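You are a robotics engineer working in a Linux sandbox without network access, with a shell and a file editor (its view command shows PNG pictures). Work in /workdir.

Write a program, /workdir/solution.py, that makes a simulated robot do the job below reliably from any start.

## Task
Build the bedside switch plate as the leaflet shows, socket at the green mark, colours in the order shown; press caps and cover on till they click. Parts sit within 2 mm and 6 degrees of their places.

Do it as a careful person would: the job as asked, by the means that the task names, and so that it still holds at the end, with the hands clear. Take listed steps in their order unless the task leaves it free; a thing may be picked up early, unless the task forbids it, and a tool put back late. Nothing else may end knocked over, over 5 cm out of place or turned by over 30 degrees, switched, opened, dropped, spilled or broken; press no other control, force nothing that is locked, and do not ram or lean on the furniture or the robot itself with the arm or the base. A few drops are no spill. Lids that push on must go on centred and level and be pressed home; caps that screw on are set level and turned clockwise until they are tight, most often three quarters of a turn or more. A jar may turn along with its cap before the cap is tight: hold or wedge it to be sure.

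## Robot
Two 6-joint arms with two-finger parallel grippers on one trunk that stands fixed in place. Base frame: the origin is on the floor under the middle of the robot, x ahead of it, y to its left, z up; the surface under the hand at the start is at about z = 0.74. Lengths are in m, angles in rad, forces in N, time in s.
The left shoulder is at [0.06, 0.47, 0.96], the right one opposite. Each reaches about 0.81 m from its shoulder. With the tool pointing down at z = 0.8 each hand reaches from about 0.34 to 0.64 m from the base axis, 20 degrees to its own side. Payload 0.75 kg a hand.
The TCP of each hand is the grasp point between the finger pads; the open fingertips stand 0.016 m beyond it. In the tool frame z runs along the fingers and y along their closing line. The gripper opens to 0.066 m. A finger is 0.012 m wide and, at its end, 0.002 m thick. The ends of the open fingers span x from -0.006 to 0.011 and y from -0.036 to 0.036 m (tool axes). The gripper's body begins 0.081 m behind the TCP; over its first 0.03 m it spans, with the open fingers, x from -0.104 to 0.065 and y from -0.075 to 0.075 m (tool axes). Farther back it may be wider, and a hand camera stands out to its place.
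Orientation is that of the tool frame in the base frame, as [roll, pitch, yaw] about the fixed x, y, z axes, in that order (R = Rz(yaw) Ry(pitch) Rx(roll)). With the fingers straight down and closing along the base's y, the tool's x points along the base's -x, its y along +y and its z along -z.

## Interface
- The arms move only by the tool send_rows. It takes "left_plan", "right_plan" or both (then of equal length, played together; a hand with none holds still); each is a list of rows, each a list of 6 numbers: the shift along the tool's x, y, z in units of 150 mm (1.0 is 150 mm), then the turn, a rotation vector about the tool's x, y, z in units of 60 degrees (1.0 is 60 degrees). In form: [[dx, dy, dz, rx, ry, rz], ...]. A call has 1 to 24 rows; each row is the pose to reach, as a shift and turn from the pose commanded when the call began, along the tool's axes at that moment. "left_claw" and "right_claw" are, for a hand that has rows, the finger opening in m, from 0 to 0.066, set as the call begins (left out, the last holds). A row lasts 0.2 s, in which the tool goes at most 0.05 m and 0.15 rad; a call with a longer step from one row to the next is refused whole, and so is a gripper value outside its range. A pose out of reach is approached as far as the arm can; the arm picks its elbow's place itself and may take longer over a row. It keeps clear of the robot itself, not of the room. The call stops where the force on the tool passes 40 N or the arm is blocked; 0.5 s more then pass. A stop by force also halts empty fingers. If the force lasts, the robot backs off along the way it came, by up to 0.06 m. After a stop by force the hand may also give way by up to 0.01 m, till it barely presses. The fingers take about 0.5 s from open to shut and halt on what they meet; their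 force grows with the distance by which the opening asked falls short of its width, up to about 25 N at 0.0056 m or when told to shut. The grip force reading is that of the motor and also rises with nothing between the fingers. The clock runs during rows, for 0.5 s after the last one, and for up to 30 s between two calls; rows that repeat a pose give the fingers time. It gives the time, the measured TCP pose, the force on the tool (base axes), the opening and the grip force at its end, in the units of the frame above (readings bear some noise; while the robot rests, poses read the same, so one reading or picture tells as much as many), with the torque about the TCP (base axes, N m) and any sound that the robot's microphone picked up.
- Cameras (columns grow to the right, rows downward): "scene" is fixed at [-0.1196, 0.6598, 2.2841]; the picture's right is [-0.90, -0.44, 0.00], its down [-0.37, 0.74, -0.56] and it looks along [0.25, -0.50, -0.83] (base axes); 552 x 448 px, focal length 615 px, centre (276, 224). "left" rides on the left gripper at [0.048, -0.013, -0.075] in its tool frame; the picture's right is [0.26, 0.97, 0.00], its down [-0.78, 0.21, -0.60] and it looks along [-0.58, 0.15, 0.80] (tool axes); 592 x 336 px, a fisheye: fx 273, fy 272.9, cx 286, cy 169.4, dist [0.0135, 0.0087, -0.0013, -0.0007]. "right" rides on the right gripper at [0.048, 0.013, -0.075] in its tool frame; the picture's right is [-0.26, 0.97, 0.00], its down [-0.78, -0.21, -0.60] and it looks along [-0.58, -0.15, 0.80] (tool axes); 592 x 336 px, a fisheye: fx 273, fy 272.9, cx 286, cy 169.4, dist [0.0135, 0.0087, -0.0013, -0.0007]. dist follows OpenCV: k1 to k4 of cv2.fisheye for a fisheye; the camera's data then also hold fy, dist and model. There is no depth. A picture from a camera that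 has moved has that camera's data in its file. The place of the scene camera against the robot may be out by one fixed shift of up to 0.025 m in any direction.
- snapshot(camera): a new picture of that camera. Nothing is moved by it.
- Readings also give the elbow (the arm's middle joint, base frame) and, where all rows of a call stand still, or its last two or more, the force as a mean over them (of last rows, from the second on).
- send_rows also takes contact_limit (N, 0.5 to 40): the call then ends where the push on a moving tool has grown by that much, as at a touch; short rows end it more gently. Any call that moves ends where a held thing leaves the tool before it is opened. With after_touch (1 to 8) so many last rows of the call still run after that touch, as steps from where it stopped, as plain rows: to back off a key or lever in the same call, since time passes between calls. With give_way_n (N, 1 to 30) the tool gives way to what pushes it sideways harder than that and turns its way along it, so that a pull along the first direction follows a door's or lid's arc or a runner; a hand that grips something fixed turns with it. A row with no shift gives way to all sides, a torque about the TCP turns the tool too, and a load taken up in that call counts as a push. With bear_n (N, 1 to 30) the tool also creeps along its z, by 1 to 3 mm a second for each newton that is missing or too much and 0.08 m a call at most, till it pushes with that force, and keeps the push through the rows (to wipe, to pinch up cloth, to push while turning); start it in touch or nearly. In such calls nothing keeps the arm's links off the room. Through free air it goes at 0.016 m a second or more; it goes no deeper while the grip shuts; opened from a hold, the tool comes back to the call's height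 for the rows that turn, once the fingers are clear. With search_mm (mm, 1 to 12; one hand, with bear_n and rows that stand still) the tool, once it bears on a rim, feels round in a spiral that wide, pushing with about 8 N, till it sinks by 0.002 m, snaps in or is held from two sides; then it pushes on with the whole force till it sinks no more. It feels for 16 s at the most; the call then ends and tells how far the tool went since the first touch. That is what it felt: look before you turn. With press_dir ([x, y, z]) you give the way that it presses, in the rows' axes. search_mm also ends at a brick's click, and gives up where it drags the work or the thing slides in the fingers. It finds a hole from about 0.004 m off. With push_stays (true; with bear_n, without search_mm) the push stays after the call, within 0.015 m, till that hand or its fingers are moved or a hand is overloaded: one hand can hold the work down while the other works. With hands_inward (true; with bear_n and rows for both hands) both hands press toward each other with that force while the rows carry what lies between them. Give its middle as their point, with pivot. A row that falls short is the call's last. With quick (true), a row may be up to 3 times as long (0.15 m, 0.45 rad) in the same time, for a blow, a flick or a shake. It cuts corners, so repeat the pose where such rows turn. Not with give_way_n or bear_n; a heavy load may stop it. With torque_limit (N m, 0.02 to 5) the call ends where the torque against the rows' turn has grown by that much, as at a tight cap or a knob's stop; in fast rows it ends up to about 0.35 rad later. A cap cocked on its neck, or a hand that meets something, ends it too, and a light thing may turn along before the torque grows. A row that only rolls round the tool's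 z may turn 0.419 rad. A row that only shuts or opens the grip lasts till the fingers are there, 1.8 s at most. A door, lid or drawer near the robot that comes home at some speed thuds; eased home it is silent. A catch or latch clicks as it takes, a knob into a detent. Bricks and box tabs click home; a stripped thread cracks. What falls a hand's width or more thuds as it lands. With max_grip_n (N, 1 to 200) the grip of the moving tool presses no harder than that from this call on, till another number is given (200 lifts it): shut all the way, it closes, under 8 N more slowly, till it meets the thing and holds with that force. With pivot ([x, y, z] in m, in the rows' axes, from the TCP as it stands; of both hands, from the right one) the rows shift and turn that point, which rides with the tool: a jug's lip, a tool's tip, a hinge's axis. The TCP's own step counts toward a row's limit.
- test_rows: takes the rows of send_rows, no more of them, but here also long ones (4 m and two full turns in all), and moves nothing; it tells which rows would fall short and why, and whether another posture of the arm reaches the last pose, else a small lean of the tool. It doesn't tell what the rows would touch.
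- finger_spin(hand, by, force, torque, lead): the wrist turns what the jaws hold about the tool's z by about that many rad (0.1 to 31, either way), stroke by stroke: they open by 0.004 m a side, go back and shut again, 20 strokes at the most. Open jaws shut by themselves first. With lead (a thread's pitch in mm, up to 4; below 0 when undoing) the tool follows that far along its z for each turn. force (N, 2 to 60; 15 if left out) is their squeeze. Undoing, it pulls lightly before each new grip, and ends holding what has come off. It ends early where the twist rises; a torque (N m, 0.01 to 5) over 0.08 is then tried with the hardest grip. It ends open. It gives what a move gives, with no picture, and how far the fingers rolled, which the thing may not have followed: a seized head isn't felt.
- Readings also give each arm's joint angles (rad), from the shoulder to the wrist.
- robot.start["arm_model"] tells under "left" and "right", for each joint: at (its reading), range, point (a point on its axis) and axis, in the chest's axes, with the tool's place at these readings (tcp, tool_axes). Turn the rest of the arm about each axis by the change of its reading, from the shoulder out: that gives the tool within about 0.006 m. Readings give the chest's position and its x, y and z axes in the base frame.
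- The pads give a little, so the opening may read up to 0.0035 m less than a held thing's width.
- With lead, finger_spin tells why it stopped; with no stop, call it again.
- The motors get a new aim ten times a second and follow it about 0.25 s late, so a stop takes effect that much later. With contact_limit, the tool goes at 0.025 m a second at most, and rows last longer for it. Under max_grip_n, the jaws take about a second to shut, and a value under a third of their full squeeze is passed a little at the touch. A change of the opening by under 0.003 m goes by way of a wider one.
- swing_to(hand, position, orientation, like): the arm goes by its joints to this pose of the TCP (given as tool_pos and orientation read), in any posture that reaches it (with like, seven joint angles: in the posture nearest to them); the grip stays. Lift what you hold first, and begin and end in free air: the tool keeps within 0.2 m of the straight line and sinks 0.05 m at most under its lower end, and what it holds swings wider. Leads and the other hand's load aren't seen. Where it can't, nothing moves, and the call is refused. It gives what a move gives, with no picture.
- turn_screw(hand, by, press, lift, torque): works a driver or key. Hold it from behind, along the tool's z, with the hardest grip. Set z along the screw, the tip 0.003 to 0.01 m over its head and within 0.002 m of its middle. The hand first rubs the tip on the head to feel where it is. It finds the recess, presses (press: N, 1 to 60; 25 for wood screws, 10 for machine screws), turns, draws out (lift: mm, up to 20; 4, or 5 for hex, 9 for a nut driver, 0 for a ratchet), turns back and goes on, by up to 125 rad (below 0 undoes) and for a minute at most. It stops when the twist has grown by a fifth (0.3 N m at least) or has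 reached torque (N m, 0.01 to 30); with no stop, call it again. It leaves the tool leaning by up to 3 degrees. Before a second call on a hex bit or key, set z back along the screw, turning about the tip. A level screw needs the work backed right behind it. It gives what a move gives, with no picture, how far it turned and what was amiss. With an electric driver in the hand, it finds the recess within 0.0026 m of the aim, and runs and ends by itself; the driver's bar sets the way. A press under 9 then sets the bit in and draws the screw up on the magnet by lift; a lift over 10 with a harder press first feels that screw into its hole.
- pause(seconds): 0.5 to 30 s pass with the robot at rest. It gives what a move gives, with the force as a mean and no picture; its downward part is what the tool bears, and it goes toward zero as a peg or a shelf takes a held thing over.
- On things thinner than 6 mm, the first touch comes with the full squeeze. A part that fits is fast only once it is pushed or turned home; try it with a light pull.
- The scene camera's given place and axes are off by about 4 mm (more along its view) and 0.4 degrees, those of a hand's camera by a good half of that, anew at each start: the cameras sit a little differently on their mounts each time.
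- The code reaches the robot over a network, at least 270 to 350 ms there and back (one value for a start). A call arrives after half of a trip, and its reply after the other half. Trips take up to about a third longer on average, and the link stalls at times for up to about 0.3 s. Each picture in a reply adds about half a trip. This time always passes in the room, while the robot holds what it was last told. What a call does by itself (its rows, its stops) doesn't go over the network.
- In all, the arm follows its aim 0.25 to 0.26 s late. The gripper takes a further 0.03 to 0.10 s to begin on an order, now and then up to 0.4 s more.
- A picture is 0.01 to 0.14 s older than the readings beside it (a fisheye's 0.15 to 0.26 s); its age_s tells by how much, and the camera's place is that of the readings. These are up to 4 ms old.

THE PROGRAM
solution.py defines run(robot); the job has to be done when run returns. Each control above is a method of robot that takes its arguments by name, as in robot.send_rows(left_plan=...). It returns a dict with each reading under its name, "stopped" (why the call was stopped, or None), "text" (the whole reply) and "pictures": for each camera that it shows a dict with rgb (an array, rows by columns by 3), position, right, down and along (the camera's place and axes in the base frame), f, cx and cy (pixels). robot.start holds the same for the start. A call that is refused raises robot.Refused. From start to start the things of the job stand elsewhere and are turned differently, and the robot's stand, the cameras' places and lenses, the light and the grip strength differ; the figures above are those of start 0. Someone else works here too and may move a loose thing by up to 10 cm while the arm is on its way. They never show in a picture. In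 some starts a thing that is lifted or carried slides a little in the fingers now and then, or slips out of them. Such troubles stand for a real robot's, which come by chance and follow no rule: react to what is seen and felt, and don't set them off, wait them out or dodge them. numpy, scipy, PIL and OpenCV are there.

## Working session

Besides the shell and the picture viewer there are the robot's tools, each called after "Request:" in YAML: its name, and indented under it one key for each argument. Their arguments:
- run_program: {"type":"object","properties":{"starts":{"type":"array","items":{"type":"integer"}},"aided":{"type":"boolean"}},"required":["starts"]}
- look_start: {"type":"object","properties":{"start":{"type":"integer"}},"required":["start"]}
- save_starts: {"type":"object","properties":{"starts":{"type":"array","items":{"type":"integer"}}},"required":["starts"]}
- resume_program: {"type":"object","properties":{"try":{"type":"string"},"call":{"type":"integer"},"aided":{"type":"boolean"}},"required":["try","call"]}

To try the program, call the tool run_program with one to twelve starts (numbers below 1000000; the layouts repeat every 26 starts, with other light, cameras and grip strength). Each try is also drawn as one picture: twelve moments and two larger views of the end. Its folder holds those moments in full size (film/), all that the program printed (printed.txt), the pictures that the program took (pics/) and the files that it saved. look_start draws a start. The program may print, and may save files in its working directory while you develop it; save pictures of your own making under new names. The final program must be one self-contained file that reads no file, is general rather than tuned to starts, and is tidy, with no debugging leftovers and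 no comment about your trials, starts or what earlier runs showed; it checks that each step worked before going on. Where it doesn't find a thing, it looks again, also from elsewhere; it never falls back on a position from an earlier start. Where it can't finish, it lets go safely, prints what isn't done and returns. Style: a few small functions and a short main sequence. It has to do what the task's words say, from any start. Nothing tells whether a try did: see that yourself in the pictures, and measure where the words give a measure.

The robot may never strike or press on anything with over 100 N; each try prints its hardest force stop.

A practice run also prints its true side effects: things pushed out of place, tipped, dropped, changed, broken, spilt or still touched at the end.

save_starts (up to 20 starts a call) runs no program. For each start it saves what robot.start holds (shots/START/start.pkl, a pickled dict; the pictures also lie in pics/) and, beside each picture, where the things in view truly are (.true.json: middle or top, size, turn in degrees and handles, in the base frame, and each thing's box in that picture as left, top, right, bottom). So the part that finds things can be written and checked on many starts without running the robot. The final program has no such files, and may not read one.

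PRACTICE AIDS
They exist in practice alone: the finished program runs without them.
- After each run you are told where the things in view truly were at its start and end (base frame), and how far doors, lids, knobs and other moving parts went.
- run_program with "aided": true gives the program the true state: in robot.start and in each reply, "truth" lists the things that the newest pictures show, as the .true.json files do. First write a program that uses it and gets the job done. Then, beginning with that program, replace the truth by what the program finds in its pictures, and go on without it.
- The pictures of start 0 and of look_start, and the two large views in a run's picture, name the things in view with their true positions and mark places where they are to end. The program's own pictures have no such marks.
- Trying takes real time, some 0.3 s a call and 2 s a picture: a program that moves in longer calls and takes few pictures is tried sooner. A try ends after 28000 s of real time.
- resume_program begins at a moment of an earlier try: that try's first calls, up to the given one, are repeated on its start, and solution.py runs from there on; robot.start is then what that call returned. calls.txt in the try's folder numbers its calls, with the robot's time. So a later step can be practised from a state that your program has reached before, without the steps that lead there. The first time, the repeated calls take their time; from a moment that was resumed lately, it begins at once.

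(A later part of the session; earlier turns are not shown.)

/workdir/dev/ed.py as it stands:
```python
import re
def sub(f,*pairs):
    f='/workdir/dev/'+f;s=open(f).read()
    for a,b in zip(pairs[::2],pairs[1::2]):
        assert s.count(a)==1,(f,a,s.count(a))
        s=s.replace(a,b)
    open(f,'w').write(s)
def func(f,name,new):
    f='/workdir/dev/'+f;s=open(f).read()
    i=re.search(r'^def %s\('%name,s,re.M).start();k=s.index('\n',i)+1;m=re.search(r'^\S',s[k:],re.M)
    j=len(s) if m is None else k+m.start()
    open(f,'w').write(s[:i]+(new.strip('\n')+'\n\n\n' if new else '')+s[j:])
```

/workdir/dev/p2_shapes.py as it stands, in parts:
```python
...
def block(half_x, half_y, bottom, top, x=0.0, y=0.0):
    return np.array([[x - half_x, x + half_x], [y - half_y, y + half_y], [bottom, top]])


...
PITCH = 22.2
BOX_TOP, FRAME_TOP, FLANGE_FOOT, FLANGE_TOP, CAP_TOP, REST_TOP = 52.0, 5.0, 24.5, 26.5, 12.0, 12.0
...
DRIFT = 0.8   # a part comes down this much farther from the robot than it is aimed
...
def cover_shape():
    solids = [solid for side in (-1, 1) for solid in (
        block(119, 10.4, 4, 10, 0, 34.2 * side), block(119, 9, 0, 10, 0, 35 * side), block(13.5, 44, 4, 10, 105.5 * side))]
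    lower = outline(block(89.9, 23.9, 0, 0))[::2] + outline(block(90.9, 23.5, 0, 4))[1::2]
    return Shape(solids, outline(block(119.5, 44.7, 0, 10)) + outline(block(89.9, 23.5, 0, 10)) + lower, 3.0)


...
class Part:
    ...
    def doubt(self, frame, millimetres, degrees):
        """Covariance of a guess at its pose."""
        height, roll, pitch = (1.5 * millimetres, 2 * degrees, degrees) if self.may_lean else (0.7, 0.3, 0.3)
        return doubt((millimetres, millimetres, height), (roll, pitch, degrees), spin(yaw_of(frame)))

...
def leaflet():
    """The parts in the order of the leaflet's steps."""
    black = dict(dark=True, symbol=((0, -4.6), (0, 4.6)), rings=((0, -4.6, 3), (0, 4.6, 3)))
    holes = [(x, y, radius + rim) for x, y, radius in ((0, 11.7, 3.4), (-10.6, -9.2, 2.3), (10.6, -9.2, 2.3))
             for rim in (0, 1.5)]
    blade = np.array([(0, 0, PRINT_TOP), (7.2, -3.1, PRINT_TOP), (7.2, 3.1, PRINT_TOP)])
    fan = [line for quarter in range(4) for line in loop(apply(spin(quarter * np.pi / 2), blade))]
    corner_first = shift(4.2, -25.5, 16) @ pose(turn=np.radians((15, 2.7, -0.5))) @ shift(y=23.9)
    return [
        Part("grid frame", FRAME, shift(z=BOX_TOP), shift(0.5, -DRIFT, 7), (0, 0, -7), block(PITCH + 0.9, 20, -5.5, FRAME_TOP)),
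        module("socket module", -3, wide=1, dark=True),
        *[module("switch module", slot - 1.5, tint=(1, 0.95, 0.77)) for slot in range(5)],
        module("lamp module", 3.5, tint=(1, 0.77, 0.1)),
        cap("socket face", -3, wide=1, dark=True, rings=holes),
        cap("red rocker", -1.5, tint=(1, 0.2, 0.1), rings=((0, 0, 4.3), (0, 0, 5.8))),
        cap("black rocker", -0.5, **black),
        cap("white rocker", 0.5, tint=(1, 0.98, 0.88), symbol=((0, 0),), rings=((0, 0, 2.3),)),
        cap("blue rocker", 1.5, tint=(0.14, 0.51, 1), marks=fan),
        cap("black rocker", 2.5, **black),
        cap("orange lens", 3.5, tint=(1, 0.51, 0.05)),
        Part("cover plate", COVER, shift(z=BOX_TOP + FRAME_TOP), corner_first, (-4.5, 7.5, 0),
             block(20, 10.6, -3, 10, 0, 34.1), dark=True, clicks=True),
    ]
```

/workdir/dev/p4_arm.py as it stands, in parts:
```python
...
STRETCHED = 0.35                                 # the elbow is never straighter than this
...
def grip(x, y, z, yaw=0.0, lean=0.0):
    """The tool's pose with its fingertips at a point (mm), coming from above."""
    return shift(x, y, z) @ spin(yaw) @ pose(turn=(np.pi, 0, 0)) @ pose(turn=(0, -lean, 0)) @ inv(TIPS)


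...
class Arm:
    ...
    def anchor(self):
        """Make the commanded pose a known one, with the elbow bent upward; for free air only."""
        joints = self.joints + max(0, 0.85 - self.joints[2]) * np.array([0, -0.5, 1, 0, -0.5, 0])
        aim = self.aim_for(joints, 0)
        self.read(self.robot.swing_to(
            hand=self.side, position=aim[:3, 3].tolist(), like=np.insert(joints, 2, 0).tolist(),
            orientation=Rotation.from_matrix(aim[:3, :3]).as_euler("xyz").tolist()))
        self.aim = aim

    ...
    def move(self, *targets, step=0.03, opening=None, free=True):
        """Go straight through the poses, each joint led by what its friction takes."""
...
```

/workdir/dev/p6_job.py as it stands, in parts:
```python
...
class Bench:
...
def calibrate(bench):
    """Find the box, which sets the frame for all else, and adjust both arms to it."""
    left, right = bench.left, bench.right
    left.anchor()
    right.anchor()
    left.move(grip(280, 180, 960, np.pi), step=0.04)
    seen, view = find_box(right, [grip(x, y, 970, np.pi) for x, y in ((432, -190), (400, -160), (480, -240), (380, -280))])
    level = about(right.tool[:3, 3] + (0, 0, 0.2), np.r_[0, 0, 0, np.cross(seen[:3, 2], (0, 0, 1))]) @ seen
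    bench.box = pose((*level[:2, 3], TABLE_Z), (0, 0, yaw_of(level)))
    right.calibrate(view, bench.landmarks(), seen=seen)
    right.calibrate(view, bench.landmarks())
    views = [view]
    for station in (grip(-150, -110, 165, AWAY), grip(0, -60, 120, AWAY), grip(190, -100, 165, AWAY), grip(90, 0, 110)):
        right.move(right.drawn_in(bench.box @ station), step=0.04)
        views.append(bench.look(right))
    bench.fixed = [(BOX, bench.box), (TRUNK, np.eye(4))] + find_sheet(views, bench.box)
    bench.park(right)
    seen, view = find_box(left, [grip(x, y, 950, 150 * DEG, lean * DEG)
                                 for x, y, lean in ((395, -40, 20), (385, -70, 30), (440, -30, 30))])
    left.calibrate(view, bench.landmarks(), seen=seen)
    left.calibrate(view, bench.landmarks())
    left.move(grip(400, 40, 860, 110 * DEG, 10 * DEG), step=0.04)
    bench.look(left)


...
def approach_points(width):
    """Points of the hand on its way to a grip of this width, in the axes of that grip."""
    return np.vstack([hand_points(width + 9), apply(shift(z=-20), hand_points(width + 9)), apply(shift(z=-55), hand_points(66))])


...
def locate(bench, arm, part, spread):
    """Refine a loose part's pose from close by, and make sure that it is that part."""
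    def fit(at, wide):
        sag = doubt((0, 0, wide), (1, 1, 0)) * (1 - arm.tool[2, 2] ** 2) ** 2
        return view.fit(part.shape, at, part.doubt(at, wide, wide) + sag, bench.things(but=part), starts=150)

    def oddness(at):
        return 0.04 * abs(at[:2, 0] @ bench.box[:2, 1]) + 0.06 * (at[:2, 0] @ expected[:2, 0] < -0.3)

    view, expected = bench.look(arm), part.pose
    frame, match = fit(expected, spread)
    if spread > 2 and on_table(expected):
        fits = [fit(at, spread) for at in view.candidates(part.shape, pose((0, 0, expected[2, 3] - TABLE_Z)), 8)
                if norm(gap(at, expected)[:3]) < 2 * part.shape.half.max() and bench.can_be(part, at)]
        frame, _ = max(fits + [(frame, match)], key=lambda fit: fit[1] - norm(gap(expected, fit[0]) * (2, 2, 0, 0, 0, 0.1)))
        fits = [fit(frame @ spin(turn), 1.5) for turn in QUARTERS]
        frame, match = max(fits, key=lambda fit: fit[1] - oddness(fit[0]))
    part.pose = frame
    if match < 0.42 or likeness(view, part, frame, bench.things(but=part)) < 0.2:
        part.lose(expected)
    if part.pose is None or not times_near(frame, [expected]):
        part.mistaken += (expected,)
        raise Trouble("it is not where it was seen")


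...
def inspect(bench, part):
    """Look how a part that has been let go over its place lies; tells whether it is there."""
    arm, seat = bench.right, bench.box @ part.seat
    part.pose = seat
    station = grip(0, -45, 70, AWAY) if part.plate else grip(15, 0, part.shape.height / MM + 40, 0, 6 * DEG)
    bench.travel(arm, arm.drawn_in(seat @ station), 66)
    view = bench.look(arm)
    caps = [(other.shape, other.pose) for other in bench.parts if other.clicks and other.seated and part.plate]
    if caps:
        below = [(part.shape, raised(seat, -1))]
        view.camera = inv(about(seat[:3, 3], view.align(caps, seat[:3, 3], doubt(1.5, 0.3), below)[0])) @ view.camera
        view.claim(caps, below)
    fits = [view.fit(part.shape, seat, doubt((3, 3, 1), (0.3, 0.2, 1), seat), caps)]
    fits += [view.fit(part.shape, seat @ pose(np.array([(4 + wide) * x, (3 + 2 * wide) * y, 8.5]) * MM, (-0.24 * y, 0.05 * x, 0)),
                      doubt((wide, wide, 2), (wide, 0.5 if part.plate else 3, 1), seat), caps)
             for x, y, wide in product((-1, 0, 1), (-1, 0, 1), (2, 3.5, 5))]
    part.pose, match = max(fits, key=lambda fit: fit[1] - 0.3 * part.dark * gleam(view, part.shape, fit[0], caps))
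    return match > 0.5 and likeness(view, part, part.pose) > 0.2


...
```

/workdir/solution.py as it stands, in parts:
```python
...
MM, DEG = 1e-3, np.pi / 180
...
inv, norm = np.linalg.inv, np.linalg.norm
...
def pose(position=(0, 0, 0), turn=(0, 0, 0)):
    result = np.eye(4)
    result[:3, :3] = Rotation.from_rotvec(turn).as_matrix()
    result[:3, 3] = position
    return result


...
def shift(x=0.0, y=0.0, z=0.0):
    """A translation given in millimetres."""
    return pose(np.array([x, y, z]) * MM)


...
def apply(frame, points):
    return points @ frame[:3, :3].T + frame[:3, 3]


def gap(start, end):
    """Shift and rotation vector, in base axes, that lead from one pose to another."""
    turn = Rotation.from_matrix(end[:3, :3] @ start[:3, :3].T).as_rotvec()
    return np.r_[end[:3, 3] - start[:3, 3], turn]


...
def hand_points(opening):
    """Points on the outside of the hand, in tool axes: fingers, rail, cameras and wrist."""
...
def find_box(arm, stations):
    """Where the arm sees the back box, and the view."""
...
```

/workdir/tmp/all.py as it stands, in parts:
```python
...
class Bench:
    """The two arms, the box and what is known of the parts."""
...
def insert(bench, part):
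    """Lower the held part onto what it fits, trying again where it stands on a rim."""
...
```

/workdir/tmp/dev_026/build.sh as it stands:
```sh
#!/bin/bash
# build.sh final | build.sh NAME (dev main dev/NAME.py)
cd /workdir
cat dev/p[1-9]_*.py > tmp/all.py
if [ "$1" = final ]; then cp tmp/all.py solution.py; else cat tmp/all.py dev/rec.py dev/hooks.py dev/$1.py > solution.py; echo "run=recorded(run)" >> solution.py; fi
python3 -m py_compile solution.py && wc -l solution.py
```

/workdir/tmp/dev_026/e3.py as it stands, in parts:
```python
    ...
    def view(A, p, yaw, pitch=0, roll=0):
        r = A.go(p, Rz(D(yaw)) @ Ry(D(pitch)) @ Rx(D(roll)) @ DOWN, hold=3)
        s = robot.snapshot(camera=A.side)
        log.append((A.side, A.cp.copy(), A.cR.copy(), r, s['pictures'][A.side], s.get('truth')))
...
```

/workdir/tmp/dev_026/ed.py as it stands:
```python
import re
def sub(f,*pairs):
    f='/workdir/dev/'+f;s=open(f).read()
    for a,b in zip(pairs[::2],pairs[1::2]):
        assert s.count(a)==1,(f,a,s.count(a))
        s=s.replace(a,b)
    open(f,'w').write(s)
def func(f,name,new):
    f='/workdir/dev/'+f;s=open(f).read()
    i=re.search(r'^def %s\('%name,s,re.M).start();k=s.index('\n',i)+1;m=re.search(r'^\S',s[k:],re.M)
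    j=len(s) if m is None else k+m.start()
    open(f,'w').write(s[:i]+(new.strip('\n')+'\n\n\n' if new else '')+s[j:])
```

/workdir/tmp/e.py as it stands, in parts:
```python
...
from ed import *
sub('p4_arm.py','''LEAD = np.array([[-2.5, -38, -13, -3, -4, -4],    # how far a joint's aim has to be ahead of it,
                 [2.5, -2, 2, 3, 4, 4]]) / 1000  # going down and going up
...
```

Request:
run_program:
  starts: [243]
  aided: true

```text
start 243: the program ran to its end; ended at 10 s after 8 calls; force stops 0; side effects: none; picture: runs/040_start243/film.png
truly, at the start (base frame, m): grid frame middle [0.302, -0.027, 0.754], turned -83.0 degrees; wide socket module middle [0.627, -0.011, 0.757], turned -116.0 degrees; pilot lamp module middle [0.547, -0.009, 0.757], turned -83.0 degrees; switch module middle [0.424, -0.003, 0.757], turned -85.0 degrees; switch module middle [0.424, 0.076, 0.757], turned -66.0 degrees; switch module middle [0.432, 0.168, 0.757], turned -121.0 degrees; switch module middle [0.311, 0.147, 0.757], turned -74.0 degrees; switch module middle [0.63, 0.14, 0.757], turned -102.0 degrees; socket face middle [0.515, -0.473, 0.746], turned -67.0 degrees; orange lens middle [0.405, -0.465, 0.746], turned -79.0 degrees; red rocker middle [0.449, -0.562, 0.746], turned -76.0 degrees; black rocker middle [0.542, -0.409, 0.746], turned -95.0 degrees; white rocker middle [0.27, -0.496, 0.746], turned -92.0 degrees; blue rocker middle [0.382, -0.529, 0.746], turned -120.0 degrees; black rocker middle [0.437, -0.361, 0.746], turned -103.0 degrees; cover plate middle [0.308, -0.321, 0.757], turned -88.0 degrees
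truly, at the end (base frame, m): grid frame middle [0.302, -0.027, 0.754], turned -83.0 degrees; wide socket module middle [0.627, -0.011, 0.757], turned -116.0 degrees; pilot lamp module middle [0.547, -0.009, 0.757], turned -83.0 degrees; switch module middle [0.424, -0.003, 0.757], turned -85.0 degrees; switch module middle [0.424, 0.076, 0.757], turned -66.0 degrees; switch module middle [0.432, 0.168, 0.757], turned -121.0 degrees; switch module middle [0.311, 0.147, 0.757], turned -74.0 degrees; switch module middle [0.63, 0.14, 0.757], turned -102.0 degrees; socket face middle [0.515, -0.473, 0.746], turned -67.0 degrees; orange lens middle [0.405, -0.465, 0.746], turned -79.0 degrees; red rocker middle [0.449, -0.562, 0.746], turned -76.0 degrees; black rocker middle [0.542, -0.409, 0.746], turned -95.0 degrees; white rocker middle [0.27, -0.496, 0.746], turned -92.0 degrees; blue rocker middle [0.382, -0.529, 0.746], turned -120.0 degrees; black rocker middle [0.437, -0.361, 0.746], turned -103.0 degrees; cover plate middle [0.308, -0.321, 0.757], turned -88.0 degrees
straight 0.17
1 [1.159, 1.019, 0.0, 0.19, 0.0, 1.95, 1.159] [0.2856, -0.047, 0.9731] None chest axes: [[1.0, 0.0, 0.0], [0.0, 1.0, 0.0], [0.0, 0.0, 1.0]]
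-2 [1.161, 1.082, 0.0, 0.033, 0.0, 2.058, 1.157] [0.2824, -0.0398, 0.9802] None chest axes: [[1.0, 0.0, 0.0], [0.0, 1.0, 0.0], [0.0, 0.0, 1.0]]
1 [1.161, 1.084, 0.0, 0.031, -0.002, 2.089, 1.157] [0.28, -0.0342, 0.9806] None chest axes: [[1.0, 0.0, 0.0], [0.0, 1.0, 0.0], [0.0, 0.0, 1.0]]
-2 [1.161, 1.084, 0.0, 0.031, -0.002, 2.093, 1.157] [0.2796, -0.0336, 0.9806] None chest axes: [[1.0, 0.0, 0.0], [0.0, 1.0, 0.0], [0.0, 0.0, 1.0]]
1 [1.161, 1.084, 0.0, 0.03, -0.002, 2.093, 1.157] [0.2797, -0.0336, 0.9807] None chest axes: [[1.0, 0.0, 0.0], [0.0, 1.0, 0.0], [0.0, 0.0, 1.0]]
-2 [1.161, 1.084, 0.0, 0.03, -0.002, 2.093, 1.157] [0.2797, -0.0336, 0.9807] None chest axes: [[1.0, 0.0, 0.0], [0.0, 1.0, 0.0], [0.0, 0.0, 1.0]]
1 [1.161, 1.086, 0.0, 0.028, -0.002, 2.093, 1.157] [0.2797, -0.0336, 0.9806] None chest axes: [[1.0, 0.0, 0.0], [0.0, 1.0, 0.0], [0.0, 0.0, 1.0]]
-2 [1.161, 1.086, 0.0, 0.028, -0.002, 2.093, 1.157] [0.2797, -0.0336, 0.9806] None chest axes: [[1.0, 0.0, 0.0], [0.0, 1.0, 0.0], [0.0, 0.0, 1.0]]
```

```bash
cd /workdir; python3 - <<'E'
import sys
sys.path.insert(0,'dev')
from ed import *
sub('p4_arm.py','max(0, 0.85 - self.joints[2]) * np.array([0, -0.5, 1, 0, -0.5, 0])','max(0, STRETCHED - self.joints[2]) * np.array([0, 0, 1, 0, -1, 0])',
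 '"""Make the commanded pose a known one, with the elbow bent upward; for free air only."""','"""Make the commanded pose a known one, lowering the forearm if the elbow is straight; for free air only."""')
E
cat > dev/m6.py <<'E'
def run(robot):
    b=Bench(robot)
    print(b.left.joints.round(2)); b.left.anchor(); print(b.left.reply['left_joint angles'], b.left.reply['stopped'], b.left.reply['left_tool_pos'])
    b.left.move(grip(280, 180, 960, np.pi), step=0.04); print(b.left.joints.round(2))
E
dev/build.sh m6
```

```text
1451 solution.py
```

Request:
run_program:
  starts: [243]
  aided: true

```text
start 243: the program ran to its end; ended at 4 s after 2 calls; force stops 0; side effects: none; picture: runs/041_start243/film.png
truly, at the start (base frame, m): grid frame middle [0.302, -0.027, 0.754], turned -83.0 degrees; wide socket module middle [0.627, -0.011, 0.757], turned -116.0 degrees; pilot lamp module middle [0.547, -0.009, 0.757], turned -83.0 degrees; switch module middle [0.424, -0.003, 0.757], turned -85.0 degrees; switch module middle [0.424, 0.076, 0.757], turned -66.0 degrees; switch module middle [0.432, 0.168, 0.757], turned -121.0 degrees; switch module middle [0.311, 0.147, 0.757], turned -74.0 degrees; switch module middle [0.63, 0.14, 0.757], turned -102.0 degrees; socket face middle [0.515, -0.473, 0.746], turned -67.0 degrees; orange lens middle [0.405, -0.465, 0.746], turned -79.0 degrees; red rocker middle [0.449, -0.562, 0.746], turned -76.0 degrees; black rocker middle [0.542, -0.409, 0.746], turned -95.0 degrees; white rocker middle [0.27, -0.496, 0.746], turned -92.0 degrees; blue rocker middle [0.382, -0.529, 0.746], turned -120.0 degrees; black rocker middle [0.437, -0.361, 0.746], turned -103.0 degrees; cover plate middle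 [0.308, -0.321, 0.757], turned -88.0 degrees
truly, at the end (base frame, m): grid frame middle [0.302, -0.027, 0.754], turned -83.0 degrees; wide socket module middle [0.627, -0.011, 0.757], turned -116.0 degrees; pilot lamp module middle [0.547, -0.009, 0.757], turned -83.0 degrees; switch module middle [0.424, -0.003, 0.757], turned -85.0 degrees; switch module middle [0.424, 0.076, 0.757], turned -66.0 degrees; switch module middle [0.432, 0.168, 0.757], turned -121.0 degrees; switch module middle [0.311, 0.147, 0.757], turned -74.0 degrees; switch module middle [0.63, 0.14, 0.757], turned -102.0 degrees; socket face middle [0.515, -0.473, 0.746], turned -67.0 degrees; orange lens middle [0.405, -0.465, 0.746], turned -79.0 degrees; red rocker middle [0.449, -0.562, 0.746], turned -76.0 degrees; black rocker middle [0.542, -0.409, 0.746], turned -95.0 degrees; white rocker middle [0.27, -0.496, 0.746], turned -92.0 degrees; blue rocker middle [0.382, -0.529, 0.746], turned -120.0 degrees; black rocker middle [0.437, -0.361, 0.746], turned -103.0 degrees; cover plate middle [0.308, -0.321, 0.757], turned -88.0 degrees
[1.16 1.02 0.19 0.   1.95 1.16]
[1.159, 1.072, 0.0, 0.23, 0.0, 1.855, 1.159] None [0.2912, -0.0598, 0.9309]
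[0.92 0.06 1.78 0.   1.3  0.91]
```

```bash
cd /workdir; ls shots | tr '\n' ' '; ls runs | wc -l; ls runs/037_start243 runs/037_start243/pics | head -30; awk '{ if (length($0)>120) print FILENAME": "FNR": "length($0) }' dev/p*.py
```

```text
0 1 10 11 12 13 14 15 16 17 18 19 2 3 4 5 6 7 8 9 202
runs/037_start243:
calls.txt
data.pkl
dev.txt
film
film.png
log.pkl
pics
printed.txt
solution.py

runs/037_start243/pics:
000_left.json
000_left.png
000_right.json
000_right.png
000_scene.json
000_scene.png
022_right.json
022_right.png
025_right.json
025_right.png
027_right.json
027_right.png
030_right.json
030_right.png
033_right.json
033_right.png
037_left.json
037_left.png
dev/p2_shapes.py: 91: 123
dev/p2_shapes.py: 190: 128
dev/p6_job.py: 94: 123
dev/p6_job.py: 169: 129
dev/p6_job.py: 213: 124
dev/p6_job.py: 398: 130
```

```bash
cd /workdir; python3 - <<'E'
import glob,cv2,numpy as np,re
d={}
for r in sorted(glob.glob('runs/0[23]*_start*')):
    s=int(r.split('start')[1]); p=sorted(glob.glob(r+'/pics/*_right.png'))
    if len(p)>60: d[s%26]=(s,p[3])
ims=[]
for k in sorted(d):
    im=cv2.imread(d[k][1])[0:150,130:500].copy(); cv2.putText(im,f'{k}/{d[k][0]}',(2,145),0,0.5,(0,0,255),1); ims.append(im)
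while len(ims)%4: ims.append(ims[0]*0)
cv2.imwrite('tmp/a.png',np.vstack([np.hstack(ims[i:i+4]) for i in range(0,len(ims),4)])); print(len(d))
E
```

```text
26
```

View /workdir/tmp/a.png

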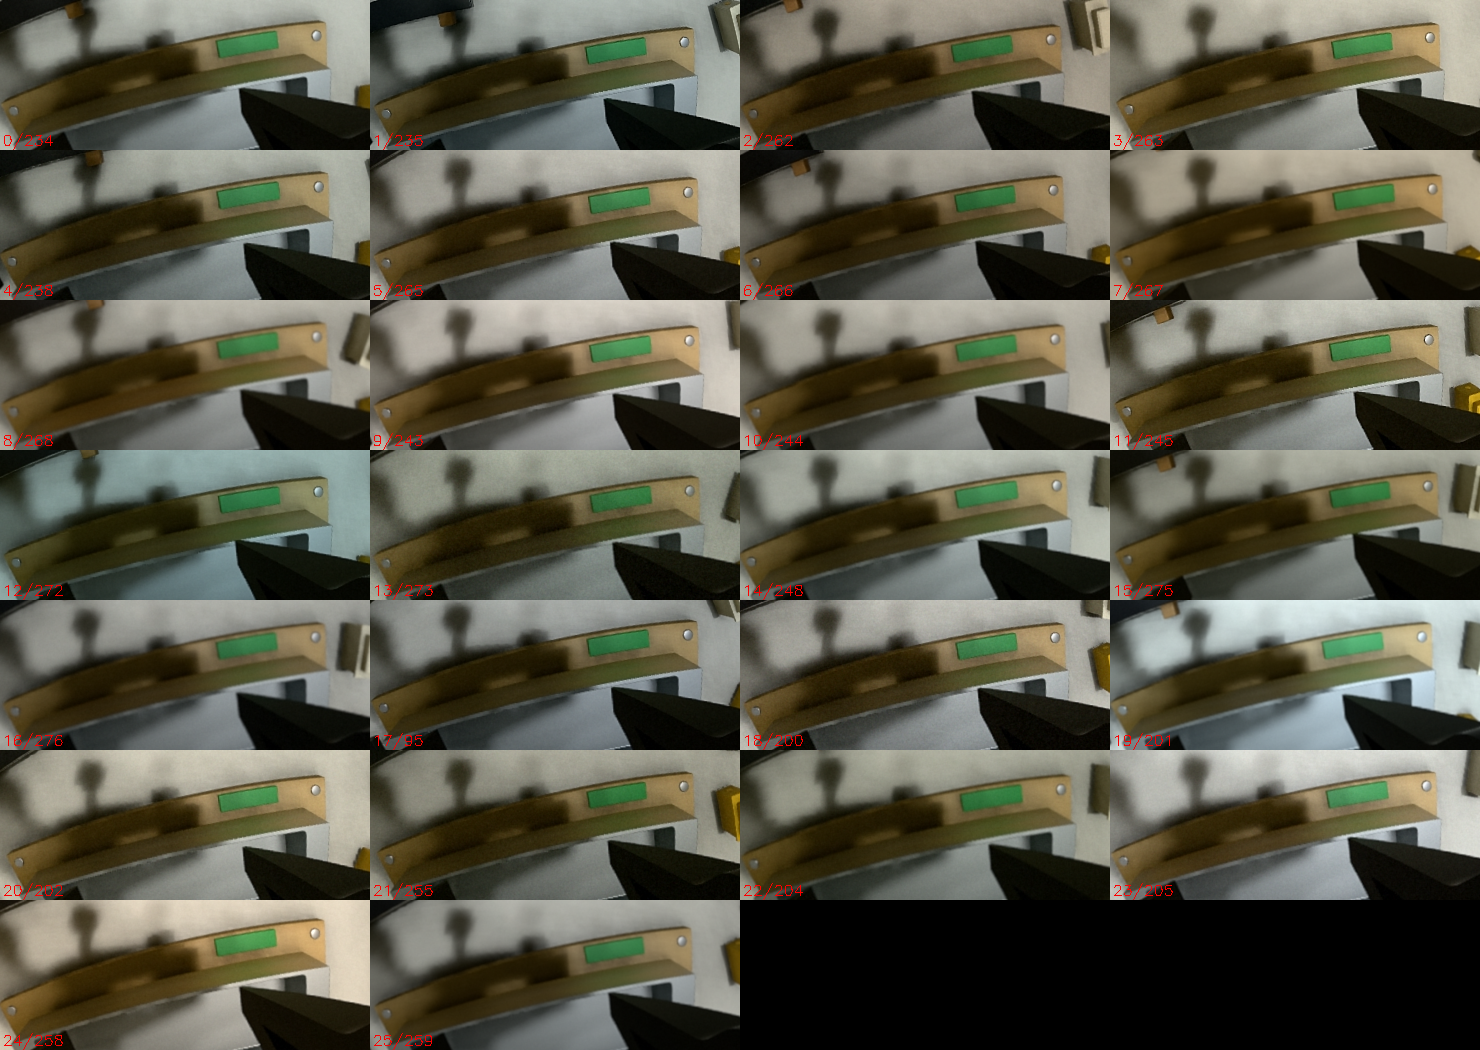

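```bash
cd /workdir; python3 - <<'E'
import glob,cv2,numpy as np,re
p=sorted(glob.glob('runs/037_start243/pics/*_right.png'))
cv2.imwrite('tmp/a.png',np.vstack([np.hstack([cv2.imread(p[i]) for i in r]) for r in ((1,2),(3,4))]))
E
```

```text
(no output)
```

View /workdir/tmp/a.png

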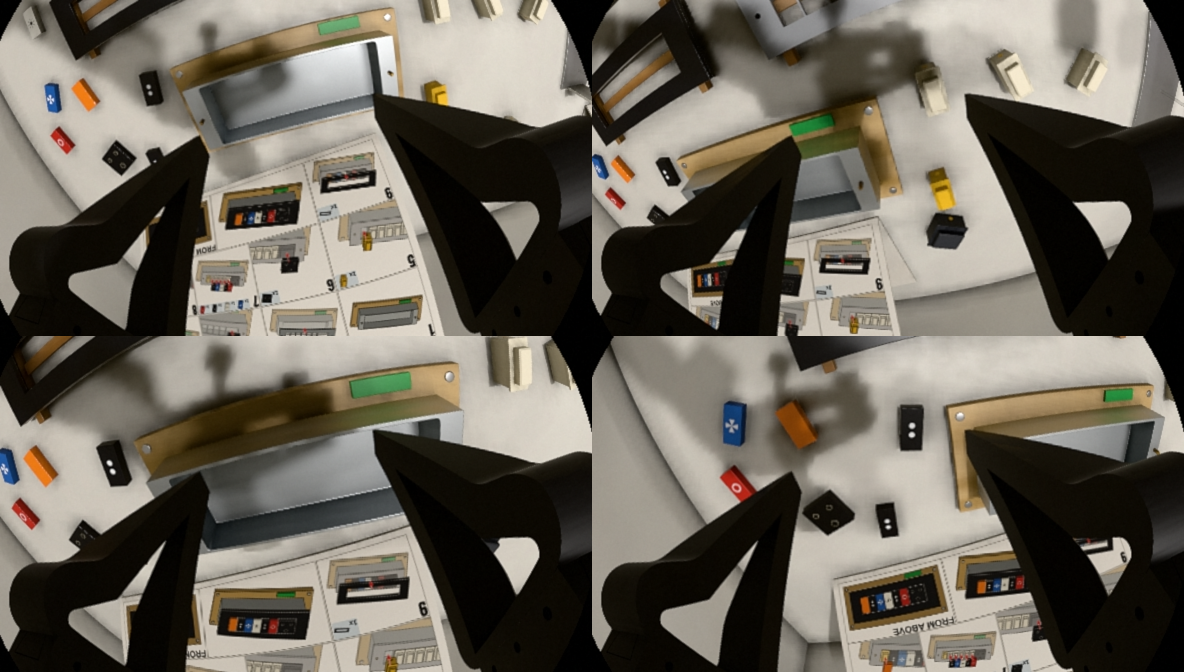

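```bash
cd /workdir; python3 - <<'E'
import glob,cv2,numpy as np,re
d={}
for r in sorted(glob.glob('runs/0[23]*_start*')):
    s=int(r.split('start')[1]); p=sorted(glob.glob(r+'/pics/*_right.png'))
    if len(p)>60: d[s%26]=(s,p[4])
ims=[]
for k in sorted(d):
    im=cv2.imread(d[k][1])[190:336,160:460][::-1,::-1].copy(); cv2.putText(im,f'{k}/{d[k][0]}',(2,140),0,0.5,(0,0,255),1); ims.append(im)
while len(ims)%5: ims.append(ims[0]*0)
cv2.imwrite('tmp/a.png',np.vstack([np.hstack(ims[i:i+5]) for i in range(0,len(ims),5)])); print(len(d))
E
```

```text
26
```

View /workdir/tmp/a.png

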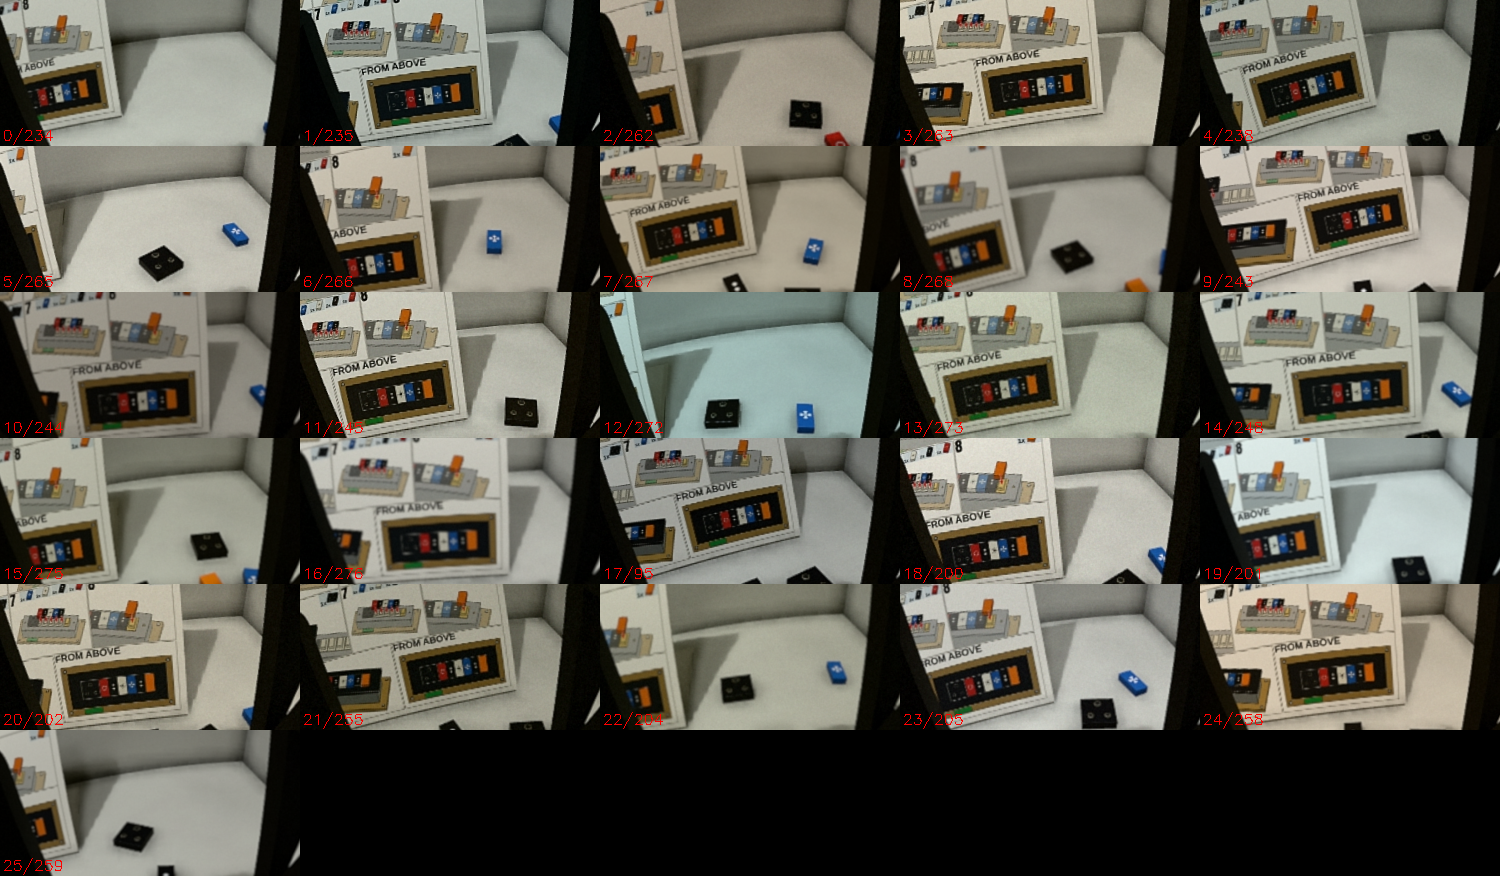

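```bash
cd /workdir; python3 - <<'E'
import sys
sys.path.insert(0,'dev')
from ed import *
sub('p2_shapes.py',
'''    solids = [solid for side in (-1, 1) for solid in (
        block(119, 10.4, 4, 10, 0, 34.2 * side), block(119, 9, 0, 10, 0, 35 * side), block(13.5, 44, 4, 10, 105.5 * side))]
''',
'''    solids = [solid for side in (-1, 1) for solid in (block(119, 10.4, 4, 10, 0, 34.2 * side),
                                                      block(119, 9, 0, 10, 0, 35 * side),
                                                      block(13.5, 44, 4, 10, 105.5 * side))]
''',
'''shift(0.5, -DRIFT, 7), (0, 0, -7), block(PITCH + 0.9, 20, -5.5, FRAME_TOP)),''',
'''shift(0.5, -DRIFT, 7), (0, 0, -7),
             block(PITCH + 0.9, 20, -5.5, FRAME_TOP)),''')
sub('p6_job.py',
'''    seen, view = find_box(right, [grip(x, y, 970, np.pi) for x, y in ((432, -190), (400, -160), (480, -240), (380, -280))])
''',
'''    seen, view = find_box(right, [grip(x, y, 970, np.pi)
                                  for x, y in ((432, -190), (400, -160), (480, -240), (380, -280))])
''',
'''    return np.vstack([hand_points(width + 9), apply(shift(z=-20), hand_points(width + 9)), apply(shift(z=-55), hand_points(66))])
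''',
'''    return np.vstack([apply(shift(z=-back), hand_points(opening))
                      for back, opening in ((0, width + 9), (20, width + 9), (55, 66))])
''',
'''        frame, _ = max(fits + [(frame, match)], key=lambda fit: fit[1] - norm(gap(expected, fit[0]) * (2, 2, 0, 0, 0, 0.1)))
''',
'''        frame, _ = max(fits + [(frame, match)],
                       key=lambda fit: fit[1] - norm(gap(expected, fit[0]) * (2, 2, 0, 0, 0, 0.1)))
''',
'''    fits += [view.fit(part.shape, seat @ pose(np.array([(4 + wide) * x, (3 + 2 * wide) * y, 8.5]) * MM, (-0.24 * y, 0.05 * x, 0)),
                      doubt((wide, wide, 2), (wide, 0.5 if part.plate else 3, 1), seat), caps)
             for x, y, wide in product((-1, 0, 1), (-1, 0, 1), (2, 3.5, 5))]
''',
'''    for x, y, wide in product((-1, 0, 1), (-1, 0, 1), (2, 3.5, 5)):
        perched = seat @ shift((4 + wide) * x, (3 + 2 * wide) * y, 8.5) @ pose(turn=(-0.24 * y, 0.05 * x, 0))
        spread = doubt((wide, wide, 2), (wide, 0.5 if part.plate else 3, 1), seat)
        fits.append(view.fit(part.shape, perched, spread, caps))
''')
E
dev/build.sh final; awk '{ if (length($0)>120) print FILENAME": "FNR": "length($0) }' solution.py; python3 -m pyflakes solution.py 2>&1 | head; cp -r dev tmp/dev_042
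```

```text
1355 solution.py
python3.13: No module named pyflakes
```

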